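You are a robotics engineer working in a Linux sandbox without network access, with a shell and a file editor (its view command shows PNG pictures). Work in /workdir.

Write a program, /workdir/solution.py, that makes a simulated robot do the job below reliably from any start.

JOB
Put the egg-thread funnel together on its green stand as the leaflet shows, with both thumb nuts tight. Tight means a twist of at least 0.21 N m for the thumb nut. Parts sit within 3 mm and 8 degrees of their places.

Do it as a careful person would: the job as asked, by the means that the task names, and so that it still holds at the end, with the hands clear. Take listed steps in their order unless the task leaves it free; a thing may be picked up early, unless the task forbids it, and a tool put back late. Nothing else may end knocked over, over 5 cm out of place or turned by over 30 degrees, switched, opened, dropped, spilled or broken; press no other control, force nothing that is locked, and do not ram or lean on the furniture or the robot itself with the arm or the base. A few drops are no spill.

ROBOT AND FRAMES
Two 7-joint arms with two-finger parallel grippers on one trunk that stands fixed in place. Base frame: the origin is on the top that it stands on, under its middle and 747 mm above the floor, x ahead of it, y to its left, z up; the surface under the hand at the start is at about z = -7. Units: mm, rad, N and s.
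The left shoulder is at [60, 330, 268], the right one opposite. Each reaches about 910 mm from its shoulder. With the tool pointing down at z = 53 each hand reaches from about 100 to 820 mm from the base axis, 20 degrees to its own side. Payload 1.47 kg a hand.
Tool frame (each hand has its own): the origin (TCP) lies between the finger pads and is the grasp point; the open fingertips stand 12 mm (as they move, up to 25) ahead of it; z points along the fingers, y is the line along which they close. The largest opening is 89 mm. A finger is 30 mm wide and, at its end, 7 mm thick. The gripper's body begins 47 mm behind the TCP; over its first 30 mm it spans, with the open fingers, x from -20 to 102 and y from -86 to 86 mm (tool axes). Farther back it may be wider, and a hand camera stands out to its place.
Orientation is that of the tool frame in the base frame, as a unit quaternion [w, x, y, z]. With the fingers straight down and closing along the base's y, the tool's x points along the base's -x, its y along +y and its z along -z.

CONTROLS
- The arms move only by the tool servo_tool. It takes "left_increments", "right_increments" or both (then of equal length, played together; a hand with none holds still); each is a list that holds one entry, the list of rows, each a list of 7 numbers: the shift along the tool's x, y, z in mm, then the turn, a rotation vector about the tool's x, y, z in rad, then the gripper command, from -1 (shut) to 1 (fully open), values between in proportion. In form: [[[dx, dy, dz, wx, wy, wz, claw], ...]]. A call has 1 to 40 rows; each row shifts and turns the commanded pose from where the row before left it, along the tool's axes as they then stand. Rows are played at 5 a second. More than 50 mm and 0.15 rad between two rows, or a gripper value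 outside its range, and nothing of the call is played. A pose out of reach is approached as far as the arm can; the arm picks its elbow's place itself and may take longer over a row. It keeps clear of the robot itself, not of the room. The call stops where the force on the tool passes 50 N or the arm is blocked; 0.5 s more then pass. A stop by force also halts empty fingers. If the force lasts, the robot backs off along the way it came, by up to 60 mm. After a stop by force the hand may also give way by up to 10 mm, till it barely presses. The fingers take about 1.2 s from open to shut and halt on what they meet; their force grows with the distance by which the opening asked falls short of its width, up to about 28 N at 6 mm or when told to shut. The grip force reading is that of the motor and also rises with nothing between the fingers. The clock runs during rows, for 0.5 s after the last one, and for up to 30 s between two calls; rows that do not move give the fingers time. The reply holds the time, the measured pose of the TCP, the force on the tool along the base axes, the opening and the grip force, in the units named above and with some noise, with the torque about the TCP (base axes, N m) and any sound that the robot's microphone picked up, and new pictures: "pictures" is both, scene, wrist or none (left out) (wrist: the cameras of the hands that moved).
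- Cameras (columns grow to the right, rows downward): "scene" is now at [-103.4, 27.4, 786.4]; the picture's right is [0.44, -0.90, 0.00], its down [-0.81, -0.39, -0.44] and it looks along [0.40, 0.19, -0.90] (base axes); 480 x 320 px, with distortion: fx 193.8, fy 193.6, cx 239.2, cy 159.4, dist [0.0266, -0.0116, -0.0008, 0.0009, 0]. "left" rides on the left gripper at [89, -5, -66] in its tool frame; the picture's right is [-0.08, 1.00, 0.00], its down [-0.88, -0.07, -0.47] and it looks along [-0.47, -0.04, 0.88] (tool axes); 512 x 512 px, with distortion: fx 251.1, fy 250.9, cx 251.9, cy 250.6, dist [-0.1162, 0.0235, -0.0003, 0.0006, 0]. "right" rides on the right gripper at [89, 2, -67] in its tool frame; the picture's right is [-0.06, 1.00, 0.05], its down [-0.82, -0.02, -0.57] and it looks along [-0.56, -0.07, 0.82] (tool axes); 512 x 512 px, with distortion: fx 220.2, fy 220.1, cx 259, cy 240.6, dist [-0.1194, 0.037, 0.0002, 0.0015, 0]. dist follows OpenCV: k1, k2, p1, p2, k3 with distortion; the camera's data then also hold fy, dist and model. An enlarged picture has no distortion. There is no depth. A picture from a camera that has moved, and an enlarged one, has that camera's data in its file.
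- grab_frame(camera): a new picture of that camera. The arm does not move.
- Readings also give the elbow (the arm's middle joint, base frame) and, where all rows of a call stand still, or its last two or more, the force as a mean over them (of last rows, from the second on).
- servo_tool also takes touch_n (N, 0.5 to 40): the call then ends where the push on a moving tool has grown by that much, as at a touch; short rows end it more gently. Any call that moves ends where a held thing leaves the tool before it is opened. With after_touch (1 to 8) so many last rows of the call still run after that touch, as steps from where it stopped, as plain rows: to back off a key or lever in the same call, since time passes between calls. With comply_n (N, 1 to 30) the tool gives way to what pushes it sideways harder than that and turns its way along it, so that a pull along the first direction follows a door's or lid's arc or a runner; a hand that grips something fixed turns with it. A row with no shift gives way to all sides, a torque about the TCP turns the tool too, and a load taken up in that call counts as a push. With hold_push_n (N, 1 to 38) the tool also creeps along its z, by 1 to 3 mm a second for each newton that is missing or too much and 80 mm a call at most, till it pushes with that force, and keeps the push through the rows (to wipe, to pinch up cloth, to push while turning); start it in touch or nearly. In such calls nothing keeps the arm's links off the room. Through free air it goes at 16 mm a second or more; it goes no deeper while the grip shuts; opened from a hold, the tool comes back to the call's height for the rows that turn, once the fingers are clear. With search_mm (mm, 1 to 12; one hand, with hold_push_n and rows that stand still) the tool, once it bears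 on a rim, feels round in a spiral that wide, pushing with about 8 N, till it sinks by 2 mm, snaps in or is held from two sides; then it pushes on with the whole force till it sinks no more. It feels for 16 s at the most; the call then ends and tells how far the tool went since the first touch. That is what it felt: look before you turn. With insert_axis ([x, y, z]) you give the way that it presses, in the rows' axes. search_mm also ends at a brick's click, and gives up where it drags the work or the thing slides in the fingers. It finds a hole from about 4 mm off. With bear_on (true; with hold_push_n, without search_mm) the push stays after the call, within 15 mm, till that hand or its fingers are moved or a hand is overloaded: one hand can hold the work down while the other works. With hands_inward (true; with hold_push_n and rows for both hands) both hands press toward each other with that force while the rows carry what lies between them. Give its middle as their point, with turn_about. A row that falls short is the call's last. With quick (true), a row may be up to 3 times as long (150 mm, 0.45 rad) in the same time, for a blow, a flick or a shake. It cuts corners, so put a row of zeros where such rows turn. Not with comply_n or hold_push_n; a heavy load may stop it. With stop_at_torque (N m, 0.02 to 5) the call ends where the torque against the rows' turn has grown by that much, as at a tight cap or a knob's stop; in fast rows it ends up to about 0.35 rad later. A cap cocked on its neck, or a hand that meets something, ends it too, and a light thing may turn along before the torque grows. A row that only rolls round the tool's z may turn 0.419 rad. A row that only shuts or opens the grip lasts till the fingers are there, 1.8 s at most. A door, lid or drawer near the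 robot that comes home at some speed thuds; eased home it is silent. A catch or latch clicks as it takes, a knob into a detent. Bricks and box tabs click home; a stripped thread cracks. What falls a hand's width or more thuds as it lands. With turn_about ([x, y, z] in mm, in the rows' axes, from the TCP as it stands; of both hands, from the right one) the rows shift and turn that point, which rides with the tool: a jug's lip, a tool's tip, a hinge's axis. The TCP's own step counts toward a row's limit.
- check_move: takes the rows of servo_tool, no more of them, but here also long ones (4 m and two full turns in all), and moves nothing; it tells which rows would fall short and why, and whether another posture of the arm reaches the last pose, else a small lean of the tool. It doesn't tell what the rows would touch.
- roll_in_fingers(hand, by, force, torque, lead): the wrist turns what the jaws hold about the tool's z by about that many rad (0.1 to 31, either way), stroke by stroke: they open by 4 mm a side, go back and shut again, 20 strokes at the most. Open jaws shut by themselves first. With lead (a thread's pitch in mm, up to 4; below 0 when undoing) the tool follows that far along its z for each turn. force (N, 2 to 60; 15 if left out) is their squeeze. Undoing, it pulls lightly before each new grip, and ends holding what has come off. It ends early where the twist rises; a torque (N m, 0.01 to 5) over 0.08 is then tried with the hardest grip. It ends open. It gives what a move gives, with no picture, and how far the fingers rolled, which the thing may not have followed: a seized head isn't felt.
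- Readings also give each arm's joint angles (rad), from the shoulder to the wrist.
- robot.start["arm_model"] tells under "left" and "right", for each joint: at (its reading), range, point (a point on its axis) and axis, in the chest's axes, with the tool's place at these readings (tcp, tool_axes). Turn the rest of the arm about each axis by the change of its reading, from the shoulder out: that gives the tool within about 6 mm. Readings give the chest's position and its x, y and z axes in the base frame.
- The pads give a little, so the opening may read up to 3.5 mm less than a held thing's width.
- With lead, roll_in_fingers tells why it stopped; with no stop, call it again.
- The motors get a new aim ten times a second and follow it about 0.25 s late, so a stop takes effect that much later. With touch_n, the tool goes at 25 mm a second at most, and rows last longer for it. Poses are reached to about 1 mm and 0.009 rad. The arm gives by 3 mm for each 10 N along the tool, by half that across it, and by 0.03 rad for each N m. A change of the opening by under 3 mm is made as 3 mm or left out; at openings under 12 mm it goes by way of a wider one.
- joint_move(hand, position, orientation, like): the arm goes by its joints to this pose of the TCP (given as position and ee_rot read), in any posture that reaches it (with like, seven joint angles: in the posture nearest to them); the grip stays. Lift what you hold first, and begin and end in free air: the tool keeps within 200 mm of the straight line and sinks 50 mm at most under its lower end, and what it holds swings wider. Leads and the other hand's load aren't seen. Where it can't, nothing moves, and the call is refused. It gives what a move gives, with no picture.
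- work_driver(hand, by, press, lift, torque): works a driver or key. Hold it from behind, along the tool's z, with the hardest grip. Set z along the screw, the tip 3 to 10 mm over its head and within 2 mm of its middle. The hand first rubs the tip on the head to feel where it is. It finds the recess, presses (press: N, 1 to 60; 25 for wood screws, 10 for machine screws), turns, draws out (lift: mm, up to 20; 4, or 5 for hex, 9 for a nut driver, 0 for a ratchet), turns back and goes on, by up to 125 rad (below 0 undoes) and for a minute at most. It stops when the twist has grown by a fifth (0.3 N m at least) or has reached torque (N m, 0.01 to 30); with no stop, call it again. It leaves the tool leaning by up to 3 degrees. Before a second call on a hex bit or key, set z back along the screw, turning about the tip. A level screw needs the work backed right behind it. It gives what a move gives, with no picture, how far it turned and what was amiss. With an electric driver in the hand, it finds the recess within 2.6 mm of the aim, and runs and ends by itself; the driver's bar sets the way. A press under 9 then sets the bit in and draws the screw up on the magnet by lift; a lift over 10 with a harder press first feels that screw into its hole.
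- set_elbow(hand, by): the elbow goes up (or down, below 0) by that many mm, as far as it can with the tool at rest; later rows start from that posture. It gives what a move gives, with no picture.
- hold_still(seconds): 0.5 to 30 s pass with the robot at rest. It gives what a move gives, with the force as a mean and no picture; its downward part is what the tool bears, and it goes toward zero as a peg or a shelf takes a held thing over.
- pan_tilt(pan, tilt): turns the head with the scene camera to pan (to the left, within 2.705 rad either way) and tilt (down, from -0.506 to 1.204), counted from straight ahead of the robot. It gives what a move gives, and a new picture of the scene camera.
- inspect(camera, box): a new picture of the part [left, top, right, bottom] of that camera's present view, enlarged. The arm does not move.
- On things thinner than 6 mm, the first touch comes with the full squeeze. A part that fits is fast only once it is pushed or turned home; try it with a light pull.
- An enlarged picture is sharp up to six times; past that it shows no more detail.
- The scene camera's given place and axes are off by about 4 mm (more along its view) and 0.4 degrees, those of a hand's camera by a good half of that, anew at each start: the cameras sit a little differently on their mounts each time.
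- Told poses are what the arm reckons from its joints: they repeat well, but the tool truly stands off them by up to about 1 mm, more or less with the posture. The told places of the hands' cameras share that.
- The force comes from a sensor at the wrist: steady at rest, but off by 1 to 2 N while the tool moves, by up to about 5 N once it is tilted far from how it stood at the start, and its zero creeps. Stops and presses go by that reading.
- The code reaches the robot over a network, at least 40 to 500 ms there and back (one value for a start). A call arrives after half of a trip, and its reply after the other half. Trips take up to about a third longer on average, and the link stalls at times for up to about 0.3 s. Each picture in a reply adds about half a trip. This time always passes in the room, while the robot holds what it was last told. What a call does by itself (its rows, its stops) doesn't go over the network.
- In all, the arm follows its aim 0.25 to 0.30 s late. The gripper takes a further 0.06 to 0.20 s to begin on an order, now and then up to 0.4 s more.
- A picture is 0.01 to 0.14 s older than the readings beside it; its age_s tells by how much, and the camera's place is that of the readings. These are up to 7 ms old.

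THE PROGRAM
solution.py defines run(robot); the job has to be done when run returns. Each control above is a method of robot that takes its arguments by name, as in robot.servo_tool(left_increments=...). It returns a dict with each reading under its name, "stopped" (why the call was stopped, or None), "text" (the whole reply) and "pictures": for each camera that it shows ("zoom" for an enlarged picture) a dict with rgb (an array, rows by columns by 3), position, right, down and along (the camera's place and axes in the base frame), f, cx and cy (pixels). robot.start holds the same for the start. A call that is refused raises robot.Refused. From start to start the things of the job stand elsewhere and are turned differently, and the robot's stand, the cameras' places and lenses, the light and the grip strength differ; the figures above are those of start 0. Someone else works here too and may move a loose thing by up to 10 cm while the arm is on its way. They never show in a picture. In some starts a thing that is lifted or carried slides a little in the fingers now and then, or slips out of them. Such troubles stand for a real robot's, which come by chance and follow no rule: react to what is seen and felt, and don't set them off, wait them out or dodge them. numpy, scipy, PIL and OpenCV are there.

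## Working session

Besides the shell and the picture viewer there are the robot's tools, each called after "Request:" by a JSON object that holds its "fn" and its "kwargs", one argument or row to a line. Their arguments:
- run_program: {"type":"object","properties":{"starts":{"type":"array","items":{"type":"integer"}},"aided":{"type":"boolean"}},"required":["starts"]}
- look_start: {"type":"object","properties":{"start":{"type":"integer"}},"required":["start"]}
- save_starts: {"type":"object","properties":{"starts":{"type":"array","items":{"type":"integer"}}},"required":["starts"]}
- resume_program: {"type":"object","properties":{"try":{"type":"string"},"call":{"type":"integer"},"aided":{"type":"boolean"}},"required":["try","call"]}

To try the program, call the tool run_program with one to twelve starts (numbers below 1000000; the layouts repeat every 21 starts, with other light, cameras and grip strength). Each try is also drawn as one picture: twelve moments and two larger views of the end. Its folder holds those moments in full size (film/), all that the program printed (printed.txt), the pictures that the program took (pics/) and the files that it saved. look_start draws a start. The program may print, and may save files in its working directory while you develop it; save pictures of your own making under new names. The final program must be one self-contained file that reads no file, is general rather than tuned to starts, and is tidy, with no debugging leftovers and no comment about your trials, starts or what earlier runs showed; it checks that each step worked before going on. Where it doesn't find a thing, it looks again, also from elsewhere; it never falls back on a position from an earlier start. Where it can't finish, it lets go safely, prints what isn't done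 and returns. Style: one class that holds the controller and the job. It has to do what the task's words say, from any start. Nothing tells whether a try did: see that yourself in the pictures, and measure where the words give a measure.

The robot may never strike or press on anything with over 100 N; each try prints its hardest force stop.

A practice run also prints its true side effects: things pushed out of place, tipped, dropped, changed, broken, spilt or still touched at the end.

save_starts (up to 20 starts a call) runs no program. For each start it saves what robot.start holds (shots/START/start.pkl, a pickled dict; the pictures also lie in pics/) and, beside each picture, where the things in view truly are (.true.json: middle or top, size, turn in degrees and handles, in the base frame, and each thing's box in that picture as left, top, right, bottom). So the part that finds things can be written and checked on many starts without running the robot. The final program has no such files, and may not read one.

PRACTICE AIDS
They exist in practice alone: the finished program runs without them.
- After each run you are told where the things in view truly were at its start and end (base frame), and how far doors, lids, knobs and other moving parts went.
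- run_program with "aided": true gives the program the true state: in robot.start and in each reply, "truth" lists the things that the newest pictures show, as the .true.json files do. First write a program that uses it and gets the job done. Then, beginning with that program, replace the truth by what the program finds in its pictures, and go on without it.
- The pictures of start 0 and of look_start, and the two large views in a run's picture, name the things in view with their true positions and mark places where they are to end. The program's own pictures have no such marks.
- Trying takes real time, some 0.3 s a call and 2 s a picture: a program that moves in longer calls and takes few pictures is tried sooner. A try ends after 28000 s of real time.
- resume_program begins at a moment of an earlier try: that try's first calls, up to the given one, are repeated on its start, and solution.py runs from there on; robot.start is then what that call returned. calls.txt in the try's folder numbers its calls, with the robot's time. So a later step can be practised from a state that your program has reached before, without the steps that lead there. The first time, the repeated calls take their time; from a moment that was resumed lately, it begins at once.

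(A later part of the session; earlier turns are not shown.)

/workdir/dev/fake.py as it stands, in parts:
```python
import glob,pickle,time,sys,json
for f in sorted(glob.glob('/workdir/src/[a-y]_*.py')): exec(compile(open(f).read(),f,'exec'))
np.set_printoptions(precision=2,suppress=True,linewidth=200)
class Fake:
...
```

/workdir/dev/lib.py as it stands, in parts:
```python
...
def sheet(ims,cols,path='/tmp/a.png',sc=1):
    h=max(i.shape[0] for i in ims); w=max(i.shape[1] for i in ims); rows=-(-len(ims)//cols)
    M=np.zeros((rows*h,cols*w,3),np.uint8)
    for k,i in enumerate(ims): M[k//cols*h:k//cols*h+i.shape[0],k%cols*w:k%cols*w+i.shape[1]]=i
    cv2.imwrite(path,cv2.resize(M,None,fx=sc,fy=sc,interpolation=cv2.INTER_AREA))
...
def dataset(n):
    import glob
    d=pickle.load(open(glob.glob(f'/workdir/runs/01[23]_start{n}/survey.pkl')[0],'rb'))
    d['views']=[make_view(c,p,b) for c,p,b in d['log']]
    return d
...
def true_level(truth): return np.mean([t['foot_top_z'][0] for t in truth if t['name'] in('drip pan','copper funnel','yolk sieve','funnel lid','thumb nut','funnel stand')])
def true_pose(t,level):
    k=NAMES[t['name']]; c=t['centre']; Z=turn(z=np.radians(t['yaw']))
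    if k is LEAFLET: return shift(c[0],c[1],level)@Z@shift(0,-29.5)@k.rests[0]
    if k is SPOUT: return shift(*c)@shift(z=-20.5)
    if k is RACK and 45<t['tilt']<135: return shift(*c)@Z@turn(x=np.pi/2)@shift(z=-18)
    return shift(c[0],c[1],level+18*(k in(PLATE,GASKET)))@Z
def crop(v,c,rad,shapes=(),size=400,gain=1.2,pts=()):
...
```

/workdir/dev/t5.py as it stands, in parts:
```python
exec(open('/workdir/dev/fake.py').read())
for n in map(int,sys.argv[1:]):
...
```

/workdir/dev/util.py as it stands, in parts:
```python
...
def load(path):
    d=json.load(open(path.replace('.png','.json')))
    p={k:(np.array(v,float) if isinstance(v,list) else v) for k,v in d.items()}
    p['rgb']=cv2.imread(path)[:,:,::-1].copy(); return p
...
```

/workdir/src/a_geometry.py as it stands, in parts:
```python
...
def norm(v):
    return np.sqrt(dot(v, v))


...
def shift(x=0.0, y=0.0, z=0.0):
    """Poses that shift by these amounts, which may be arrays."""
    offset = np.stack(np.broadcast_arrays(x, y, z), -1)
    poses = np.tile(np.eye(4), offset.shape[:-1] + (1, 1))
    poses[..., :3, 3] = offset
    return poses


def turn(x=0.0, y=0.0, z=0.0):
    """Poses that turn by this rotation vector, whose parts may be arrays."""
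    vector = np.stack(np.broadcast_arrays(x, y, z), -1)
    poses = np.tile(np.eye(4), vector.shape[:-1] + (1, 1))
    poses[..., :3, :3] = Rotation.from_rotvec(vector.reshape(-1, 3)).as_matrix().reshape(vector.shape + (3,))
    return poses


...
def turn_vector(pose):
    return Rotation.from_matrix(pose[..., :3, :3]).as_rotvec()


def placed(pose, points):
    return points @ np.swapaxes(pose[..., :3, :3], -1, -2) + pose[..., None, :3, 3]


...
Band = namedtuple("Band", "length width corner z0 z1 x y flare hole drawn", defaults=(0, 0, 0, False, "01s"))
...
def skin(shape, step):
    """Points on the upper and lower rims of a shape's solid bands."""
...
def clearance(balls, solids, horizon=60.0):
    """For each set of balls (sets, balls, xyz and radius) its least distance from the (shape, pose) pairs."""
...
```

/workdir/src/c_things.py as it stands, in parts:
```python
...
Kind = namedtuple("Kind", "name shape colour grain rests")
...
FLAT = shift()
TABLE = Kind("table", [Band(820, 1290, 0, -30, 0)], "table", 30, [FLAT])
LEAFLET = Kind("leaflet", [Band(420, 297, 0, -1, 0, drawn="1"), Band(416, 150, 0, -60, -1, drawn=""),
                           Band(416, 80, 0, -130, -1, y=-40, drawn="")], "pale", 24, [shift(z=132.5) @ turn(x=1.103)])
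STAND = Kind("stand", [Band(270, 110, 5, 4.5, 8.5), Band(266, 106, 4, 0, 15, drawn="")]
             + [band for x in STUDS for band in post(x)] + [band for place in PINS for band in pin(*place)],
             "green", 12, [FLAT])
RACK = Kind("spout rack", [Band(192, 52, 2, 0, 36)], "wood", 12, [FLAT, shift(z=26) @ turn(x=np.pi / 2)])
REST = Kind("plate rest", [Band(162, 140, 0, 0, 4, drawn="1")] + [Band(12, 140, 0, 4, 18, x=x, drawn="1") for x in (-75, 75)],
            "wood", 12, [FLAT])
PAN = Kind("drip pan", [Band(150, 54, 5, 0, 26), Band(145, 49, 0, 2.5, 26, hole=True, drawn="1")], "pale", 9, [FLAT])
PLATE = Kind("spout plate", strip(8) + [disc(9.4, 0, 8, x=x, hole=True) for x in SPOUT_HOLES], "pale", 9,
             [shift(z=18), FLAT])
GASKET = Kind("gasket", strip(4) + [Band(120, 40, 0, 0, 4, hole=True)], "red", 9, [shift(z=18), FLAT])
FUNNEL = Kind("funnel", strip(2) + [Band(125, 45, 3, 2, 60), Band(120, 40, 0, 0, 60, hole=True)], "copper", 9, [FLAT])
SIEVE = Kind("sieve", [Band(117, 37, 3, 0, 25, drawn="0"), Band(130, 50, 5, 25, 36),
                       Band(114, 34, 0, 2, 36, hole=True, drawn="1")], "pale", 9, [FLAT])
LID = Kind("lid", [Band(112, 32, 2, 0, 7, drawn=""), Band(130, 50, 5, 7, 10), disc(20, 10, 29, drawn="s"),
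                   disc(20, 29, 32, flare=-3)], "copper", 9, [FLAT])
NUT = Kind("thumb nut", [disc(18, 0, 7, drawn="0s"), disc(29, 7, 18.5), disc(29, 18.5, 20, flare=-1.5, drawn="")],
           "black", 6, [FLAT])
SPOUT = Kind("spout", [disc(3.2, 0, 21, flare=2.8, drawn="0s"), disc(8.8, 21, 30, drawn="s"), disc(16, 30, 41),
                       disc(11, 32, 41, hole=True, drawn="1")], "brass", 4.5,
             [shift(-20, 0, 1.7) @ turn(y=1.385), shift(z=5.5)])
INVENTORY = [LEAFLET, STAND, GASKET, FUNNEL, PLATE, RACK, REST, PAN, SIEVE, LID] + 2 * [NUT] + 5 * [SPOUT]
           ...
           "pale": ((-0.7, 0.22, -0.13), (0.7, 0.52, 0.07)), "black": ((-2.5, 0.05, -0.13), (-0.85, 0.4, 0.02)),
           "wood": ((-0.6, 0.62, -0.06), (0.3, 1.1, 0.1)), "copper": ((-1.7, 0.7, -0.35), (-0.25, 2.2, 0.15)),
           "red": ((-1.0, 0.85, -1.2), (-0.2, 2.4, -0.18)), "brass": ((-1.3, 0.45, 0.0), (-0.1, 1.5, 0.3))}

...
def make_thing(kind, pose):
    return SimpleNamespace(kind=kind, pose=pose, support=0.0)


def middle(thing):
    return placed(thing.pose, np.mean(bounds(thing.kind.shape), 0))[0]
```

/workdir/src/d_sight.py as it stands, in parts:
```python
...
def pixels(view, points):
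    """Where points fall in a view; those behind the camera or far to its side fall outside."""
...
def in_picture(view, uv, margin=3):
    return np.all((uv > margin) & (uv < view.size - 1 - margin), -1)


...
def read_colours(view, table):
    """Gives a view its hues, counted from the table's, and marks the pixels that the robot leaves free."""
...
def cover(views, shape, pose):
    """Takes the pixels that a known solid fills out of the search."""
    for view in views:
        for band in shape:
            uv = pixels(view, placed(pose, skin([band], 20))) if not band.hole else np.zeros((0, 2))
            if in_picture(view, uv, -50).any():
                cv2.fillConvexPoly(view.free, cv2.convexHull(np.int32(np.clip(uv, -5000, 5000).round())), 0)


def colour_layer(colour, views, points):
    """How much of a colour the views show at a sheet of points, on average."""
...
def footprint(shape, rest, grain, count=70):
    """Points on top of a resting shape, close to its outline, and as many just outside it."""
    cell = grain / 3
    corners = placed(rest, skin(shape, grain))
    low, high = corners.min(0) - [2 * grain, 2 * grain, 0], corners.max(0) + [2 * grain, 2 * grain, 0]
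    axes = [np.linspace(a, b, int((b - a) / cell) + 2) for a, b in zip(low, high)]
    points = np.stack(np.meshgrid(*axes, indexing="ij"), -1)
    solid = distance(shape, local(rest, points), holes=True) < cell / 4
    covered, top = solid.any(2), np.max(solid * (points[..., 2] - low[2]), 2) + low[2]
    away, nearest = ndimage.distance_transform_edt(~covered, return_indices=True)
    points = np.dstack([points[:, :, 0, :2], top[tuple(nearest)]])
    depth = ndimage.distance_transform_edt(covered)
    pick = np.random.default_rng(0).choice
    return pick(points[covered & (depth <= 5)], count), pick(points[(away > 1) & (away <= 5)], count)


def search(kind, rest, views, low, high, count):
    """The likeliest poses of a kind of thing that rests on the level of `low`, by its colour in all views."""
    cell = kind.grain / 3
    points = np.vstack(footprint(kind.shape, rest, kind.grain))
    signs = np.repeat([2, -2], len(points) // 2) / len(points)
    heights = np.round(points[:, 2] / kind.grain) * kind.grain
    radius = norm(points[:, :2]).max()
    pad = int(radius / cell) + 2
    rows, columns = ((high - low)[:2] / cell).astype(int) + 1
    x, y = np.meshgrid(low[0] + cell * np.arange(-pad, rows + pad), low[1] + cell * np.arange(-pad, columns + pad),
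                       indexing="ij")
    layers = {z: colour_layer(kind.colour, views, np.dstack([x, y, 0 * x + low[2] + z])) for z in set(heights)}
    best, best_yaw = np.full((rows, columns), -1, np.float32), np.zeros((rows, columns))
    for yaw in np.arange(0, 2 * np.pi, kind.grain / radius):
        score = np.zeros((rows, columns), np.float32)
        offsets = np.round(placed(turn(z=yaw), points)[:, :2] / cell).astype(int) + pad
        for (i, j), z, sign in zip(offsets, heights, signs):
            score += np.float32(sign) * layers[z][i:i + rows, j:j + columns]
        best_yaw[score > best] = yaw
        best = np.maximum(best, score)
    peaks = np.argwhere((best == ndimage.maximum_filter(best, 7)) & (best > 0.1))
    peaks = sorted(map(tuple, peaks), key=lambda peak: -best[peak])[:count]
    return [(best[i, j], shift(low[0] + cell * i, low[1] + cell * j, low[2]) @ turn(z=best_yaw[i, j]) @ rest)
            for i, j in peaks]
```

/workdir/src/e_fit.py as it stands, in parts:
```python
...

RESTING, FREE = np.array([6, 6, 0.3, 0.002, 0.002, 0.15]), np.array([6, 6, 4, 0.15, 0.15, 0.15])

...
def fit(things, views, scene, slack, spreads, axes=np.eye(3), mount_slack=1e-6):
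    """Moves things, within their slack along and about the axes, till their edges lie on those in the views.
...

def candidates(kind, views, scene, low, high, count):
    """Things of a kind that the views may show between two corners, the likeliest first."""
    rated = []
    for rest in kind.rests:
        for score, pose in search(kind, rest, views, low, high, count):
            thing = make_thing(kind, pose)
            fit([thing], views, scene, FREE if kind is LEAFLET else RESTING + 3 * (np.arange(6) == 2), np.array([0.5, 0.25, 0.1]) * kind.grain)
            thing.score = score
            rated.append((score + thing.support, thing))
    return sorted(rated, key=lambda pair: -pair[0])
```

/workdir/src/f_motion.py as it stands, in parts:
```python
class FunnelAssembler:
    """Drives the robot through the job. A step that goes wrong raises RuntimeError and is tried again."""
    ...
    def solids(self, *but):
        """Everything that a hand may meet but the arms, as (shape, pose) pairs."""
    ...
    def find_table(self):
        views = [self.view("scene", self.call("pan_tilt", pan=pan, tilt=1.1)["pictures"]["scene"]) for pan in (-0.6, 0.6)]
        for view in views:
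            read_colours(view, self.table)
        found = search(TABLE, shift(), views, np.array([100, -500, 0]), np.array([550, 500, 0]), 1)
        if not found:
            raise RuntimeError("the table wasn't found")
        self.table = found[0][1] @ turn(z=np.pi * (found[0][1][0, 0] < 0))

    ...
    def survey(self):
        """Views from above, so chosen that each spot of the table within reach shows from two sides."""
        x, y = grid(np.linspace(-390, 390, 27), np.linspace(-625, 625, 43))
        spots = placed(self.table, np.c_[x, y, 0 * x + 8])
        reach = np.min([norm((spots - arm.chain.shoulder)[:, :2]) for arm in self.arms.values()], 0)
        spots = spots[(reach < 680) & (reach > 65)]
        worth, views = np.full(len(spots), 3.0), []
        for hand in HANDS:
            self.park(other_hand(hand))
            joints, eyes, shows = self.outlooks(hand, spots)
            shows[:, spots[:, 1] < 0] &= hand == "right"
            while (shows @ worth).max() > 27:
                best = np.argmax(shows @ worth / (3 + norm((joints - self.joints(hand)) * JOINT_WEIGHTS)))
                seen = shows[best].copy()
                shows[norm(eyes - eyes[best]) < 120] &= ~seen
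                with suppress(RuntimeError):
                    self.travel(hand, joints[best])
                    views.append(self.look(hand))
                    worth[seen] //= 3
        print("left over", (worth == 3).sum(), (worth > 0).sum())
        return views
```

View /tmp/a.png

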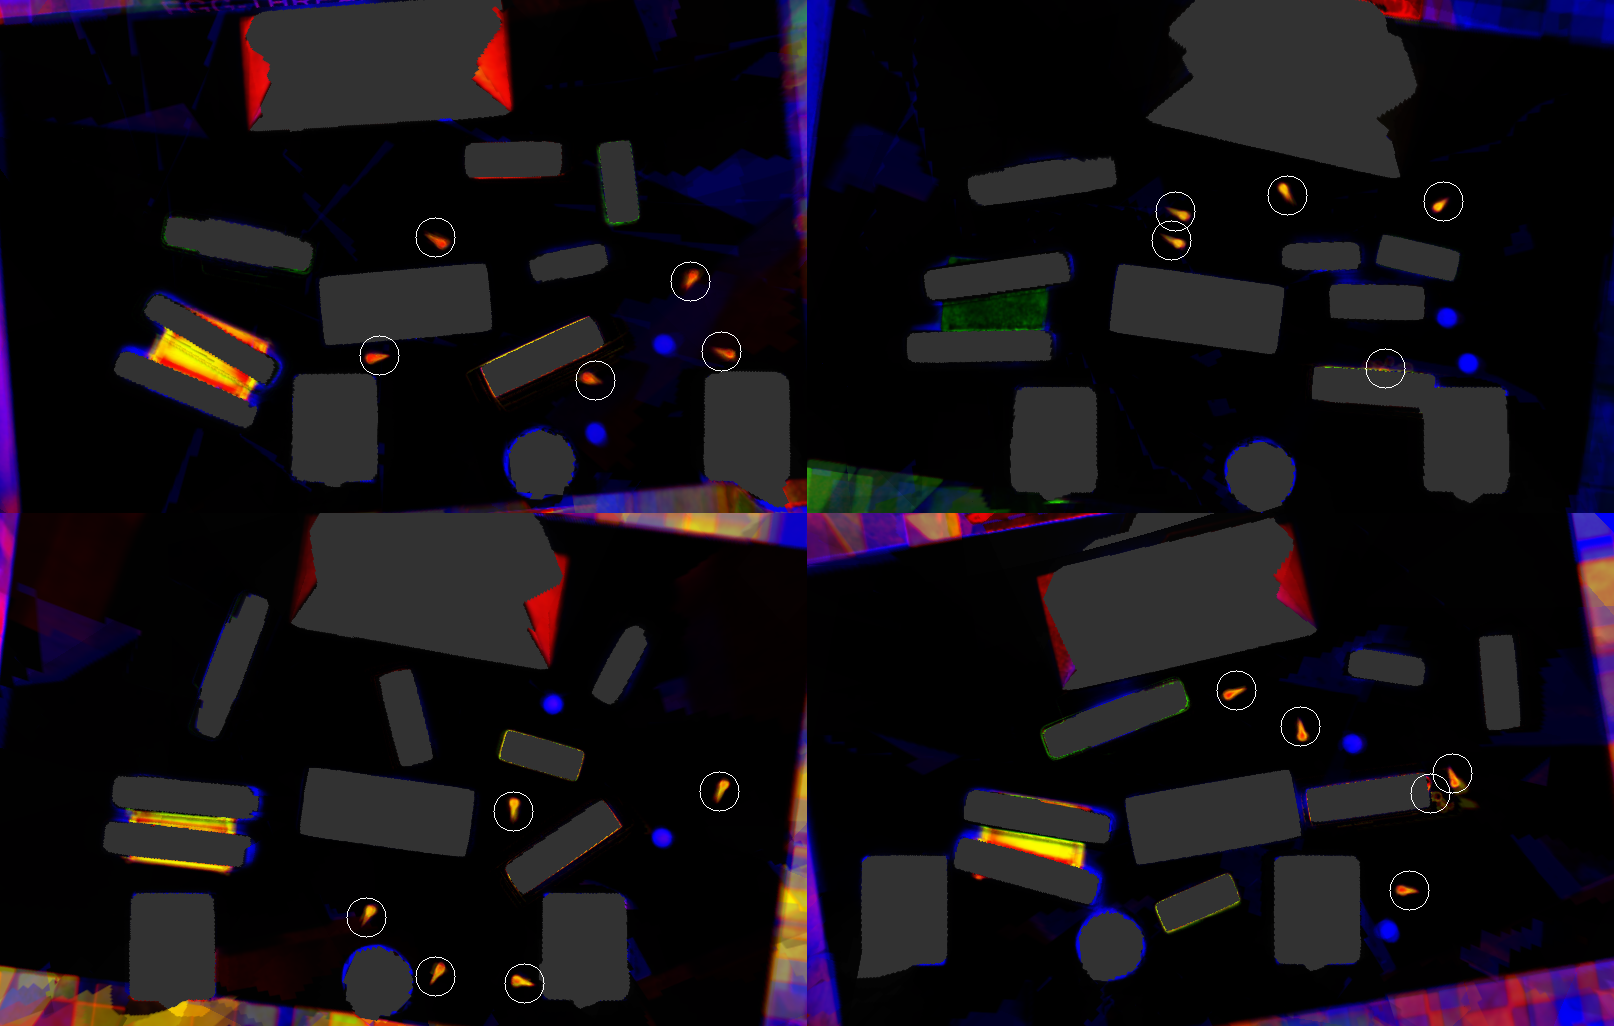

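```bash
cd /workdir && python - <<'EOF'
s=open('src/c_things.py').read()
s=s.replace('''LEAFLET = Kind("leaflet", [Band(420, 297, 0, -1, 0, drawn="1"), Band(416, 150, 0, -60, -1, drawn=""),
                           Band(416, 80, 0, -130, -1, y=-40, drawn="")], "pale", 24, [shift(z=132.5) @ turn(x=1.103)])''',
'''LEAFLET = Kind("leaflet", [Band(420, 297, 0, -1, 0, drawn="1")]
               + [Band(420, 260 - depth, 0, -depth, -1, y=25 - depth / 2, drawn="") for depth in (45, 90, 135, 180)],
               "pale", 24, [shift(z=132.5) @ turn(x=1.103)])''')
s=s.replace('"wood": ((-0.6, 0.62, -0.06), (0.3, 1.1, 0.1))','"wood": ((-0.9, 0.62, -0.12), (0.3, 1.3, 0.12))').replace('"brass": ((-1.3, 0.45, 0.0)','"brass": ((-1.8, 0.45, 0.0)')
s=s.replace("shift(z=5.5)])","shift(-4, 0, 5.5) @ turn(y=0.17)])")
open('src/c_things.py','w').write(s)
s=open('src/d_sight.py').read()
s=s.replace('''            uv = pixels(view, placed(pose, skin([band], 20))) if not band.hole else np.zeros((0, 2))
            if in_picture(view, uv, -50).any():
                cv2.fillConvexPoly(view.free, cv2.convexHull(np.int32(np.clip(uv, -5000, 5000).round())), 0)
''','''            uv = pixels(view, placed(pose, skin([band._replace(hole=False)], 20)))
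            if in_picture(view, uv, -50).any():
                outline = cv2.convexHull(np.int32(np.clip(uv, -5000, 5000).round()))
                cv2.polylines(cv2.fillConvexPoly(view.free, outline, 0), [outline], True, 0, 2)
''')
s=s.replace('''    cell = grain / 3
    corners = placed(rest, skin(shape, grain))''','''    cell, shape = grain / 3, [band for band in shape if band.drawn]
    corners = placed(rest, skin(shape, grain))''')
s=s.replace('''def search(kind, rest, views, low, high, count):
    """The likeliest poses of a kind of thing that rests on the level of `low`, by its colour in all views."""
    cell = kind.grain / 3''','''def search(kind, rest, views, area, reach, count):
    """The likeliest poses of a resting thing by its colour in all views, within reach along an area's x and y."""
    cell = kind.grain / 3''')
s=s.replace('''    rows, columns = ((high - low)[:2] / cell).astype(int) + 1
    x, y = np.meshgrid(low[0] + cell * np.arange(-pad, rows + pad), low[1] + cell * np.arange(-pad, columns + pad),
                       indexing="ij")
    layers = {z: colour_layer(kind.colour, views, np.dstack([x, y, 0 * x + low[2] + z])) for z in set(heights)}
''','''    rows, columns = (2 * np.array(reach) / cell).astype(int) + 1
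    corner = area @ shift(-reach[0], -reach[1])
    x, y = np.meshgrid(cell * np.arange(-pad, rows + pad), cell * np.arange(-pad, columns + pad), indexing="ij")
    layers = {z: colour_layer(kind.colour, views, placed(corner, np.dstack([x, y, 0 * x + z]))) for z in set(heights)}
''')
s=s.replace('''    return [(best[i, j], shift(low[0] + cell * i, low[1] + cell * j, low[2]) @ turn(z=best_yaw[i, j]) @ rest)
            for i, j in peaks]''','''    return [(best[i, j], corner @ shift(cell * i, cell * j) @ turn(z=best_yaw[i, j]) @ rest) for i, j in peaks]''')
open('src/d_sight.py','w').write(s)
s=open('src/e_fit.py').read()
s=s[:s.index('def candidates')]
s=s.replace('''RESTING, FREE = np.array([6, 6, 0.3, 0.002, 0.002, 0.15]), np.array([6, 6, 4, 0.15, 0.15, 0.15])''','''RESTING, LEVEL, LOOSE = (np.array([6, 6, rise, tilt, tilt, 0.15]) for rise, tilt in ((0.3, 0.002), (3, 0.002), (3, 0.1)))''')
open('src/e_fit.py','w').write(s)
s=open('src/f_motion.py').read()
s=s.replace("search(TABLE, shift(), views, np.array([100, -500, 0]), np.array([550, 500, 0]), 1)","search(TABLE, FLAT, views, shift(325), (225, 500), 1)")
s=s.replace('''        print("left over", (worth == 3).sum(), (worth > 0).sum())\n''','')
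open('src/f_motion.py','w').write(s)
s=open('dev/fake.py').read()
s=s.replace("for f in sorted(glob.glob('/workdir/src/[a-y]_*.py')): exec(compile(open(f).read(),f,'exec'))","""open('/tmp/all.py','w').write(''.join(open(f).read() for f in sorted(glob.glob('/workdir/src/[a-y]_*.py'))))
exec(open('/workdir/dev/lib.py').read())
exec(compile(open('/tmp/all.py').read(),'/tmp/all.py','exec'))
NAMES={n:{k.name:k for k in INVENTORY}[k.name] for n,k in NAMES.items()}""")
s=s.replace("open('/tmp/all.py','w')","import os; ALL='/tmp/all%d.py'%(os.getpid()%4); open(ALL,'w')").replace("open('/tmp/all.py').read(),'/tmp/all.py'","open(ALL).read(),ALL")
open('dev/fake.py','w').write(s)
EOF
cat > src/g_find.py <<'EOF'
    def of_kind(self, kind):
        return [thing for thing in self.things if thing.kind is kind]

    def prepare(self, views, *but):
        """Readies views for a search, with all known things but these taken out."""
        for view in views:
            read_colours(view, self.table)
        for shape, pose in self.screens(*but):
            cover(views, shape, pose)

    def screens(self, *but):
        """Everything that may hide something from a camera but what the views' own balls cover."""
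        return self.solids(*but)[3:]

    def candidates(self, kind, views, area, reach, count, *but):
        """Things of a kind that the views show in an area, the likeliest first and none inside a known thing."""
        scene, rated = self.screens(*but), []
        for rest in kind.rests:
            for score, pose in search(kind, rest, views, area, reach, count):
                thing = make_thing(kind, pose)
                fit([thing], views, scene, LOOSE if kind is LEAFLET else LEVEL, np.array([0.5, 0.25, 0.1]) * kind.grain)
                thing.score = score
                rated.append((score + 2 * thing.support, thing))
        found = []
        for rating, thing in sorted(rated, key=lambda pair: -pair[0]):
            core = np.r_[middle(thing), 0].reshape(1, 1, 4)
            if kind is REST or clearance(core, scene + [(kind.shape, other.pose) for other in found])[0] > 2:
                found.append(thing)
        return found

    def identify(self, kinds, views):
        """Adds to the known things those of these kinds that are missing and that the views show."""
        for kind in kinds:
            missing = sum(entry is kind for entry in INVENTORY) - len(self.of_kind(kind))
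            area, reach = self.table, (400, 635)
            if kind is REST:
                area = shift(*np.mean([thing.pose[:2, 3] for thing in self.of_kind(PLATE) + self.of_kind(GASKET)], 0), self.table[2, 3])
                reach = 25, 25
            if missing:
                self.last = self.candidates(kind, views, area, reach, 2 * missing + 1)
                self.note(kind, missing)
                for thing in self.last[:missing]:
                    self.things.append(thing)
                    cover(views, kind.shape, thing.pose)

    def calibrate(self, views):
        """Finds how the cameras sit on the hands, and the table's level, from the large things in many views."""
        things = [thing for thing in self.things if thing.kind not in (LEAFLET, REST)]
        errors = fit(things, views, self.screens(*things), LEVEL, (2.5, 1.5, 1), mount_slack=np.repeat((2.5, 0.004), 3))
        for hand, arm in self.arms.items():
            arm.mount_error = arm.mount_error @ errors[hand]
        self.table[2, 3] = np.median([min(thing.pose[2, 3] - rest[2, 3] for rest in thing.kind.rests[:1]) for thing in things if thing.kind is not RACK])

EOF
cat > dev/t9.py <<'EOF'
exec(open('/workdir/dev/fake.py').read())
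for s in map(int,sys.argv[1:]):
    t0=time.time(); d=dataset(s); lv=true_level(d['truth']); views=d['views'][2:]
    job=FunnelAssembler(Fake(s)); job.table=d['table']@shift(z=-5); out=[]
    def err(th):
        tr=[t for t in d['truth'] if NAMES[t['name']] is th.kind]
        if th.kind is LEAFLET: return th.pose[:3,3]-true_pose(tr[0],lv)[:3,3]
        return min((middle(th)-t['centre'] for t in tr),key=norm)
    def note(k,n): out.append('%s '%(k.name.split()[-1])+' '.join('%s%.0f+%.0f:%.0f'%('|' if i==n else '',100*th.score,100*th.support,norm(err(th))) for i,th in enumerate(job.last[:n+1])))
    job.note=note
    job.prepare(views); job.identify([LEAFLET,STAND,GASKET,FUNNEL,PLATE,RACK,PAN,SIEVE,LID],views); job.calibrate(views)
    job.prepare(views); job.identify([REST,NUT,SPOUT],views)
    E=np.array([err(t) for t in job.things if t.kind not in (LEAFLET,REST,SPOUT)])
    print(s,'; '.join(out),'\n   level err %.1f'%(job.table[2,3]-lv),'mean',E.mean(0),'sd',E.std(0),*[np.r_[a.mount_error[:3,3],np.degrees(turn_vector(a.mount_error))].round(1) for a in job.arms.values()],'%.0f s'%(time.time()-t0),flush=True)
    pickle.dump(dict(things=[(t.kind.name,t.pose) for t in job.things],table=job.table,mounts={h:a.mount_error for h,a in job.arms.items()}),open(f'/tmp/world{s}.pkl','wb'))
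EOF
export OMP_NUM_THREADS=1 OPENBLAS_NUM_THREADS=1; (python dev/t9.py 0 1 2 3 4 5 6 7 8 9 > /tmp/o1 2>&1 & python dev/t9.py 10 11 12 13 14 15 16 17 18 19 > /tmp/o2 2>&1; wait); cat /tmp/o1 /tmp/o2
```

```text
0 leaflet 56+60:8; stand 71+53:3 |51+23:40; gasket 45+49:2 |22+45:9; funnel 36+51:3 |31+13:614; plate 82+40:4 |65+18:668; rack 68+63:1 |44+23:554; pan 64+56:4 |53+32:190; sieve 74+46:1 |32+7:35; lid 70+61:4 |52+30:738; rest 32+64:2 |26+19:23; nut 72+77:1 60+75:1 |20+25:143; spout 62+59:1 57+52:1 55+52:1 52+44:1 52+44:1 |47+45:19 
   level err -0.1 mean [-0.15  0.14 -0.49] sd [0.3  0.29 1.35] [ 3.5  0.5 -0.9 -0.   0.  -0.1] [-1.7 -0.4  0.8 -0.1  0.3  0. ] 23 s
1 leaflet 65+55:8; stand 72+58:1 |50+26:39; gasket 75+68:5 |38+49:174; funnel 43+60:3 |35+13:248; plate 89+58:3 |58+22:611; rack 76+69:1 |54+27:603; pan 72+54:3 |53+39:105; sieve 82+59:1 |37+24:54; lid 80+69:2 |69+39:678; rest 32+50:6 |29+28:9; nut 77+81:2 77+76:1 |23+11:824; spout 50+53:0 53+50:1 53+50:0 50+50:1 60+41:5 |61+38:4 
   level err -0.4 mean [ 0.25 -0.79 -0.92] sd [0.97 0.62 1.16] [-0.9  1.9  0.3  0.  -0.1  0.1] [ 1.7 -0.5  0.4 -0.1 -0.1  0.1] 26 s
2 leaflet 62+52:10; stand 70+62:4 |51+31:43; gasket 88+67:6 |33+12:145; funnel 44+68:4 |34+14:133; plate 89+68:3 |61+21:482; rack 59+63:5 |52+30:624; pan 69+56:5 |45+28:252; sieve 73+49:4 |31+39:176; lid 79+45:4 |52+35:556; rest 33+43:6 |30+25:10; nut 69+84:2 62+72:2 |32+2:963; spout 52+56:3 43+56:2 48+53:2 52+50:2 42+47:2 |42+33:20 
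   level err -2.0 mean [ 0.6   0.62 -2.15] sd [0.69 0.56 0.71] [-0.9  0.6  1.1 -0.1  0.2  0.2] [ 2.5 -0.1  2.7 -0.   0.1  0.1] 22 s
3 leaflet 72+57:12; stand 70+55:5 |52+27:42; gasket 77+59:5 |33+9:119; funnel 46+61:6 |31+9:124; plate 82+44:5 |64+20:383; rack 69+48:1 |51+25:606; pan 65+56:6 |48+31:235; sieve 72+45:2 |34+26:517; lid 65+57:5 |51+30:477; rest 37+62:3 |29+17:17; nut 68+85:2 80+72:2 |26+27:711; spout 63+58:2 71+55:3 65+56:3 64+50:3 63+50:3 |52+27:27 
   level err -1.4 mean [ 0.67 -0.7  -1.75] sd [0.58 0.63 1.03] [ 2.8 -1.2 -3.5 -0.2  0.2 -0.3] [-0.6 -0.3  2.1 -0.1  0.2  0.1] 25 s
4 leaflet 58+53:5; stand 65+61:4 |49+26:39; gasket 77+62:5 |48+41:17; funnel 31+62:2 |31+15:299; plate 89+55:3 |67+25:18; rack 81+56:2 |44+34:567; pan 64+62:2 |45+32:211; sieve 75+54:2 |27+37:159; lid 85+63:2 |64+26:581; rest 29+18:9 |27+16:21; nut 73+88:0 67+88:1 |40+39:665; spout 58+60:1 59+58:1 57+57:1 46+33:21 47+28:17 |45+27:21 
   level err -0.1 mean [ 0.11 -0.05 -0.49] sd [0.38 0.52 1.3 ] [1.2 1.1 3.  0.  0.1 0.1] [ 2.5 -1.   0.7  0.1 -0.   0.2] 22 s
5 leaflet 63+54:7 |38+12:276; stand 74+56:7 |55+25:38; gasket 68+47:4 |32+9:107; funnel 34+51:6 |30+18:259; plate 74+37:6 |66+30:10; rack 68+53:4 |54+29:559; pan 64+62:2 |43+29:233; sieve 68+45:5 |27+18:50; lid 76+44:5 |52+29:568; rest 34+39:6 |26+18:40; nut 79+90:1 66+92:1 |27+30:152; spout 59+59:1 53+60:1 59+57:1 54+59:1 60+55:1 |46+32:22 
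   level err 1.6 mean [0.13 0.32 1.21] sd [0.42 0.32 1.21] [ 4.6  0.4  1.5 -0.1 -0.  -0.1] [ 2.5 -0.3  0.1 -0.   0.2 -0.1] 24 s
6 leaflet 64+60:7; stand 81+58:1 |57+23:41; gasket 73+34:2 |55+38:6; funnel 40+44:4 |33+8:526; plate 81+36:2 |69+23:12; rack 72+75:1 |33+24:629; pan 67+66:4 |45+37:347; sieve 74+68:1 |30+37:169; lid 84+72:2 |40+13:39; rest 31+57:1; nut 70+93:2 77+87:2 |27+24:707; spout 62+61:2 60+56:3 62+51:2 54+50:2 55+49:3 |48+33:18 
   level err -0.8 mean [ 0.38  0.3  -1.38] sd [0.49 0.57 0.81] [ 1.6 -0.2 -4.6  0.1 -0.   0.3] [ 0.6 -1.1  1.8 -0.1  0.  -0.1] 24 s
7 leaflet 61+73:8; stand 70+58:3 |52+24:43; gasket 81+63:3 |32+15:179; funnel 37+61:2 |29+13:622; plate 88+57:3 |77+33:10; rack 75+59:3 |51+35:571; pan 63+56:3 |43+31:254; sieve 72+47:3 |32+10:822; lid 78+51:5 |63+34:701; rest 30+21:12 |29+20:30; nut 79+87:2 69+92:2 |28+10:872; spout 58+58:1 59+57:1 58+57:1 59+56:2 65+50:1 |47+34:18 
   level err -0.6 mean [ 0.41  0.97 -0.94] sd [0.23 0.3  0.68] [ 1.8 -0.9  0.2  0.   0.1  0. ] [ 2.   1.1  3.6 -0.2  0.2 -0.1] 22 s
8 leaflet 66+56:9; stand 79+62:4 |56+26:33; gasket 39+71:1 |19+26:22; funnel 37+68:2 |29+17:226; plate 84+70:1 |57+19:662; rack 57+59:3 |47+42:607; pan 62+53:1 |49+33:118; sieve 70+52:4 |31+14:46; lid 70+66:1 |51+24:836; rest 33+68:2 |27+20:24; nut 72+79:2 69+80:2 |27+27:509; spout 57+54:2 54+55:1 51+54:2 56+52:1 55+50:2 |53+23:170 
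   level err 2.0 mean [-0.33  0.08  1.48] sd [0.71 0.25 1.33] [ 1.1  0.4 -0.4 -0.1 -0.2 -0.2] [-0.1 -0.6  2.3 -0.1 -0.1 -0.1] 22 s
9 leaflet 63+50:13; stand 32+43:5 |22+20:44; gasket 72+46:3 |41+41:11; funnel 32+18:244 |34+9:176; plate 64+40:3 |58+20:22; rack 72+69:2 |27+6:46; pan 64+65:2 |45+31:331; sieve 74+52:2 |33+37:188; lid 73+44:2 |40+33:174; rest 26+63:2; nut 78+82:1 76+82:1 |26+21:251; spout 59+55:1 61+54:1 51+56:1 53+54:2 50+51:2 |47+31:22 
   level err -0.2 mean [-18.62  15.22  -0.3 ] sd [57.83 45.41  0.93] [ 3.6 -1.3 -3.8  0.1 -0.  -0.3] [ 0.2 -2.3  1.6 -0.2 -0.1  0.3] 21 s
10 leaflet 64+61:11 |45+4:824; stand 67+60:3 |51+23:39; gasket 85+70:2 |33+14:128; funnel 58+59:2 |36+7:146; plate 88+57:2 |53+21:823; rack 72+68:1 |55+24:531; pan 67+66:2 |45+30:169; sieve 69+58:2; lid 66+68:2 |43+34:41; rest 28+72:1 |25+38:12; nut 78+84:1 72+79:1 |33+23:620; spout 65+60:2 60+56:1 53+58:1 54+52:1 61+48:3 |49+35:19 
   level err -0.5 mean [-0.37  0.6  -0.46] sd [0.42 0.43 0.75] [ 0.8 -1.7  1.1  0.   0.1 -0.1] [ 0.6 -3.4 -0.1 -0.2 -0.1  0.1] 27 s
11 leaflet 60+59:5; stand 69+47:2 |50+22:38; gasket 74+56:4 |37+30:14; funnel 33+47:2 |29+10:94; plate 78+46:3 |67+20:613; rack 62+56:1 |48+26:553; pan 71+58:3 |51+34:186; sieve 75+54:2 |30+9:40; lid 80+57:2 |55+32:585; rest 30+28:21 |28+23:36; nut 64+79:1 58+81:1 |28+26:133; spout 55+51:0 50+53:1 56+48:2 52+48:1 45+30:18 |45+27:17 
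   level err 0.0 mean [ 0.16  0.78 -0.72] sd [0.58 0.42 1.23] [ 2.8  0.5 -1.   0.1  0.2 -0.3] [ 0.7  0.9 -1.3  0.  -0.1  0.2] 23 s
12 leaflet 71+55:10; stand 70+50:3 |51+22:39; gasket 75+54:5 |34+41:178; funnel 39+51:6 |31+6:77; plate 79+49:5 |47+15:862; rack 66+60:8 |44+21:583; pan 55+57:5 |45+37:251; sieve 69+54:5 |28+42:299; lid 73+52:6 |42+28:571; rest 27+20:8 |26+13:30; nut 74+84:1 70+85:1 |22+29:594; spout 61+60:1 62+58:1 57+60:1 52+62:2 54+61:2 |50+35:409 
   level err -0.7 mean [-0.36  0.13 -1.13] sd [0.56 0.44 1.12] [ 2.   2.2 -1.9 -0.1 -0.1  0. ] [ 2.9 -1.4 -1.4  0.1  0.1  0.2] 25 s
13 leaflet 63+56:17; stand 67+43:7 |49+21:41; gasket 74+50:6 |61+51:15; funnel 43+49:6 |38+12:126; plate 80+42:6 |77+31:15; rack 64+50:3 |46+27:545; pan 64+62:4 |47+36:243; sieve 73+57:3 |33+21:694; lid 77+51:3 |50+36:544; rest 27+77:3 |24+11:28; nut 72+77:2 72+64:2 |36+12:616; spout 68+65:1 65+61:1 60+60:1 59+59:2 57+59:1 |50+35:23 
   level err 0.1 mean [-0.48 -1.08 -0.05] sd [0.43 0.57 0.81] [ 3.2 -0.9 -4.2  0.3  0.1 -0.1] [-0.9 -0.3 -3.2 -0.  -0.1 -0.1] 24 s
14 leaflet 64+52:12; stand 61+38:2 |47+15:37; gasket 76+40:3 |38+43:11; funnel 41+44:4 |29+8:126; plate 81+44:3 |67+19:11; rack 69+47:1 |57+33:581; pan 66+51:2; sieve 61+58:3; lid 79+55:6 |58+27:587; rest 33+35:10 |34+10:29; nut 71+79:0 72+70:1 |19+24:174; spout 65+50:1 55+49:2 56+48:1 52+47:2 47+42:3 |45+29:13 
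   level err -0.9 mean [-0.41 -0.24 -1.24] sd [1.42 0.75 1.61] [ 1.3  0.3  3.3 -0.2  0.1 -0.1] [ 1.4 -0.8 -2.7 -0.1 -0.1  0.1] 22 s
15 leaflet 60+57:7; stand 71+50:6 |52+23:45; gasket 72+52:7 |48+53:12; funnel 34+59:8 |31+15:382; plate 67+49:8 |62+19:613; rack 63+58:4 |54+23:630; pan 62+56:4 |33+37:140; sieve 42+56:3 |26+15:491; lid 65+51:4 |38+40:400; rest 34+62:3 |33+9:22; nut 80+81:2 80+80:1 |41+28:834; spout 62+60:3 54+62:1 56+60:1 62+55:1 58+51:1 |48+31:14 
   level err -1.1 mean [-0.01  0.4  -1.18] sd [0.79 0.55 0.98] [ 3.3  1.1 -1.7 -0.1  0.2 -0. ] [0.4 1.2 5.4 0.1 0.1 0.1] 24 s
16 leaflet 64+83:6; stand 79+48:5 |56+22:40; gasket 60+54:5 |30+27:23; funnel 32+54:4 |30+8:93; plate 81+45:5 |56+22:12; rack 85+60:4 |33+28:582; pan 70+60:2 |41+32:173; sieve 70+56:5 |27+7:34; lid 67+55:3 |36+22:781; rest 31+56:2 |24+5:28; nut 69+82:2 77+75:2 |25+27:270; spout 61+57:2 63+52:1 60+52:1 60+47:1 54+49:1 |52+25:27 
   level err 1.1 mean [0.09 0.25 1.14] sd [0.68 0.46 1.13] [ 3.1 -0.8 -0.4  0.1  0.1  0. ] [ 1.4 -1.3 -3.9 -0.   0.2 -0. ] 21 s
17 leaflet 58+59:16; stand 74+53:2 |54+22:42; gasket 80+58:2 |27+27:13; funnel 38+61:2 |32+7:137; plate 65+58:3 |63+23:606; rack 68+67:3 |50+25:580; pan 70+61:3 |41+33:165; sieve 66+52:2 |30+36:113; lid 68+56:3 |40+24:377; rest 42+59:3 |43+46:11; nut 74+80:1 51+82:2 |32+33:532; spout 51+55:3 47+55:2 50+51:3 43+53:3 43+52:3 |42+27:13 
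   level err -0.5 mean [ 1.43 -0.23 -0.66] sd [0.56 0.41 0.66] [ 1.  -0.1 -1.7  0.1  0.1  0.3] [-1.2  1.4  0.6 -0.1  0.  -0.2] 22 s
18 leaflet 71+60:3; stand 63+40:1 |46+17:39; gasket 63+54:2 |39+26:31; funnel 38+10:167 |31+12:257; plate 84+47:3 |58+20:19; rack 79+57:5 |54+35:571; pan 64+53:6 |36+15:66; sieve 66+44:9 |29+17:238; lid 44+41:4 |55+26:421; rest 40+10:17 |35+11:30; nut 74+74:1 66+70:2 |42+18:137; spout 58+52:2 57+50:2 59+49:1 54+48:3 55+45:1 |50+28:29 
   level err -2.3 mean [ -3.57 -17.2   -1.67] sd [10.32 48.89  2.1 ] [ 2.5 -2.1  1.1 -0.1  0.  -0.1] [ 1.8 -3.7 -7.4 -0.1 -0.2  0. ] 22 s
19 leaflet 58+60:14 |39+46:203; stand 77+57:4 |54+25:39; gasket 56+69:3 |31+33:17; funnel 43+65:3 |30+17:244; plate 79+63:4 |62+29:8; rack 63+53:6 |54+27:585; pan 68+60:2 |48+34:161; sieve 69+51:5 |39+13:931; lid 77+64:2 |39+36:333; rest 28+62:1 |23+30:28; nut 70+87:2 53+89:1 |35+20:339; spout 61+56:1 54+57:1 54+57:1 54+56:1 62+51:1 |49+28:17 
   level err 0.2 mean [-1.25  0.02  0.31] sd [0.35 0.28 0.68] [ 0.4 -1.4  0.4 -0.   0.1  0.1] [-0.4  1.8  4.6 -0.2  0.3  0.2] 20 s
```

```bash
cd /workdir && cat > /tmp/t.py <<'EOF'
exec(open('/workdir/dev/lib.py').read())
ims=[]; K={k.name:k for k in INVENTORY}
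for s,name in ((9,'copper funnel'),(18,'copper funnel'),(4,'brass spout'),(11,'brass spout')):
    d=dataset(s); W=pickle.load(open(f'/tmp/world{s}.pkl','rb')); th=[make_thing(K[n],P) for n,P in W['things']]
    for t in d['truth']:
        c=np.array(t['centre'])
        if t['name']==name and min(norm(middle(x)-c) for x in th if x.kind is NAMES[name])>8:
            print(s,t); L=[]
            for v in d['views'][2:]:
                u=pixels(v,c[None])[0]
                if 20<u[0]<490 and 20<u[1]<300: L.append((norm(v.eye[:3,3]-c),crop(v,c,60 if 'spout' in name else 160,[(x.kind.shape,x.pose) for x in th if x.kind is NAMES[name]],size=300,gain=1)))
            L.sort(key=lambda a:a[0]); ims+=[l[1] for l in (L*5)[:5]]; print(len(L))
sheet(ims,5)
EOF
python /tmp/t.py
```

```text
9 {'name': 'copper funnel', 'centre': [451.0, 388.0, 25.0], 'size': [244.0, 56.0, 60.0], 'yaw': 71.0, 'tilt': 0, 'foot_top_z': [-5.0, 55.0]}
5
18 {'name': 'copper funnel', 'centre': [475.0, 356.0, 29.0], 'size': [244.0, 56.0, 60.0], 'yaw': -108.0, 'tilt': 0, 'foot_top_z': [-1.0, 59.0]}
6
4 {'name': 'brass spout', 'centre': [273.0, -267.0, 3.0], 'size': [16.0, 16.0, 41.0], 'yaw': -102.0, 'tilt': 79, 'foot_top_z': [-10.0, 16.0]}
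4
4 {'name': 'brass spout', 'centre': [64.0, -172.0, 3.0], 'size': [16.0, 16.0, 41.0], 'yaw': -98.0, 'tilt': 79, 'foot_top_z': [-10.0, 16.0]}
4
11 {'name': 'brass spout', 'centre': [530.0, -96.0, -1.0], 'size': [16.0, 16.0, 41.0], 'yaw': 64.0, 'tilt': 79, 'foot_top_z': [-14.0, 13.0]}
6
```

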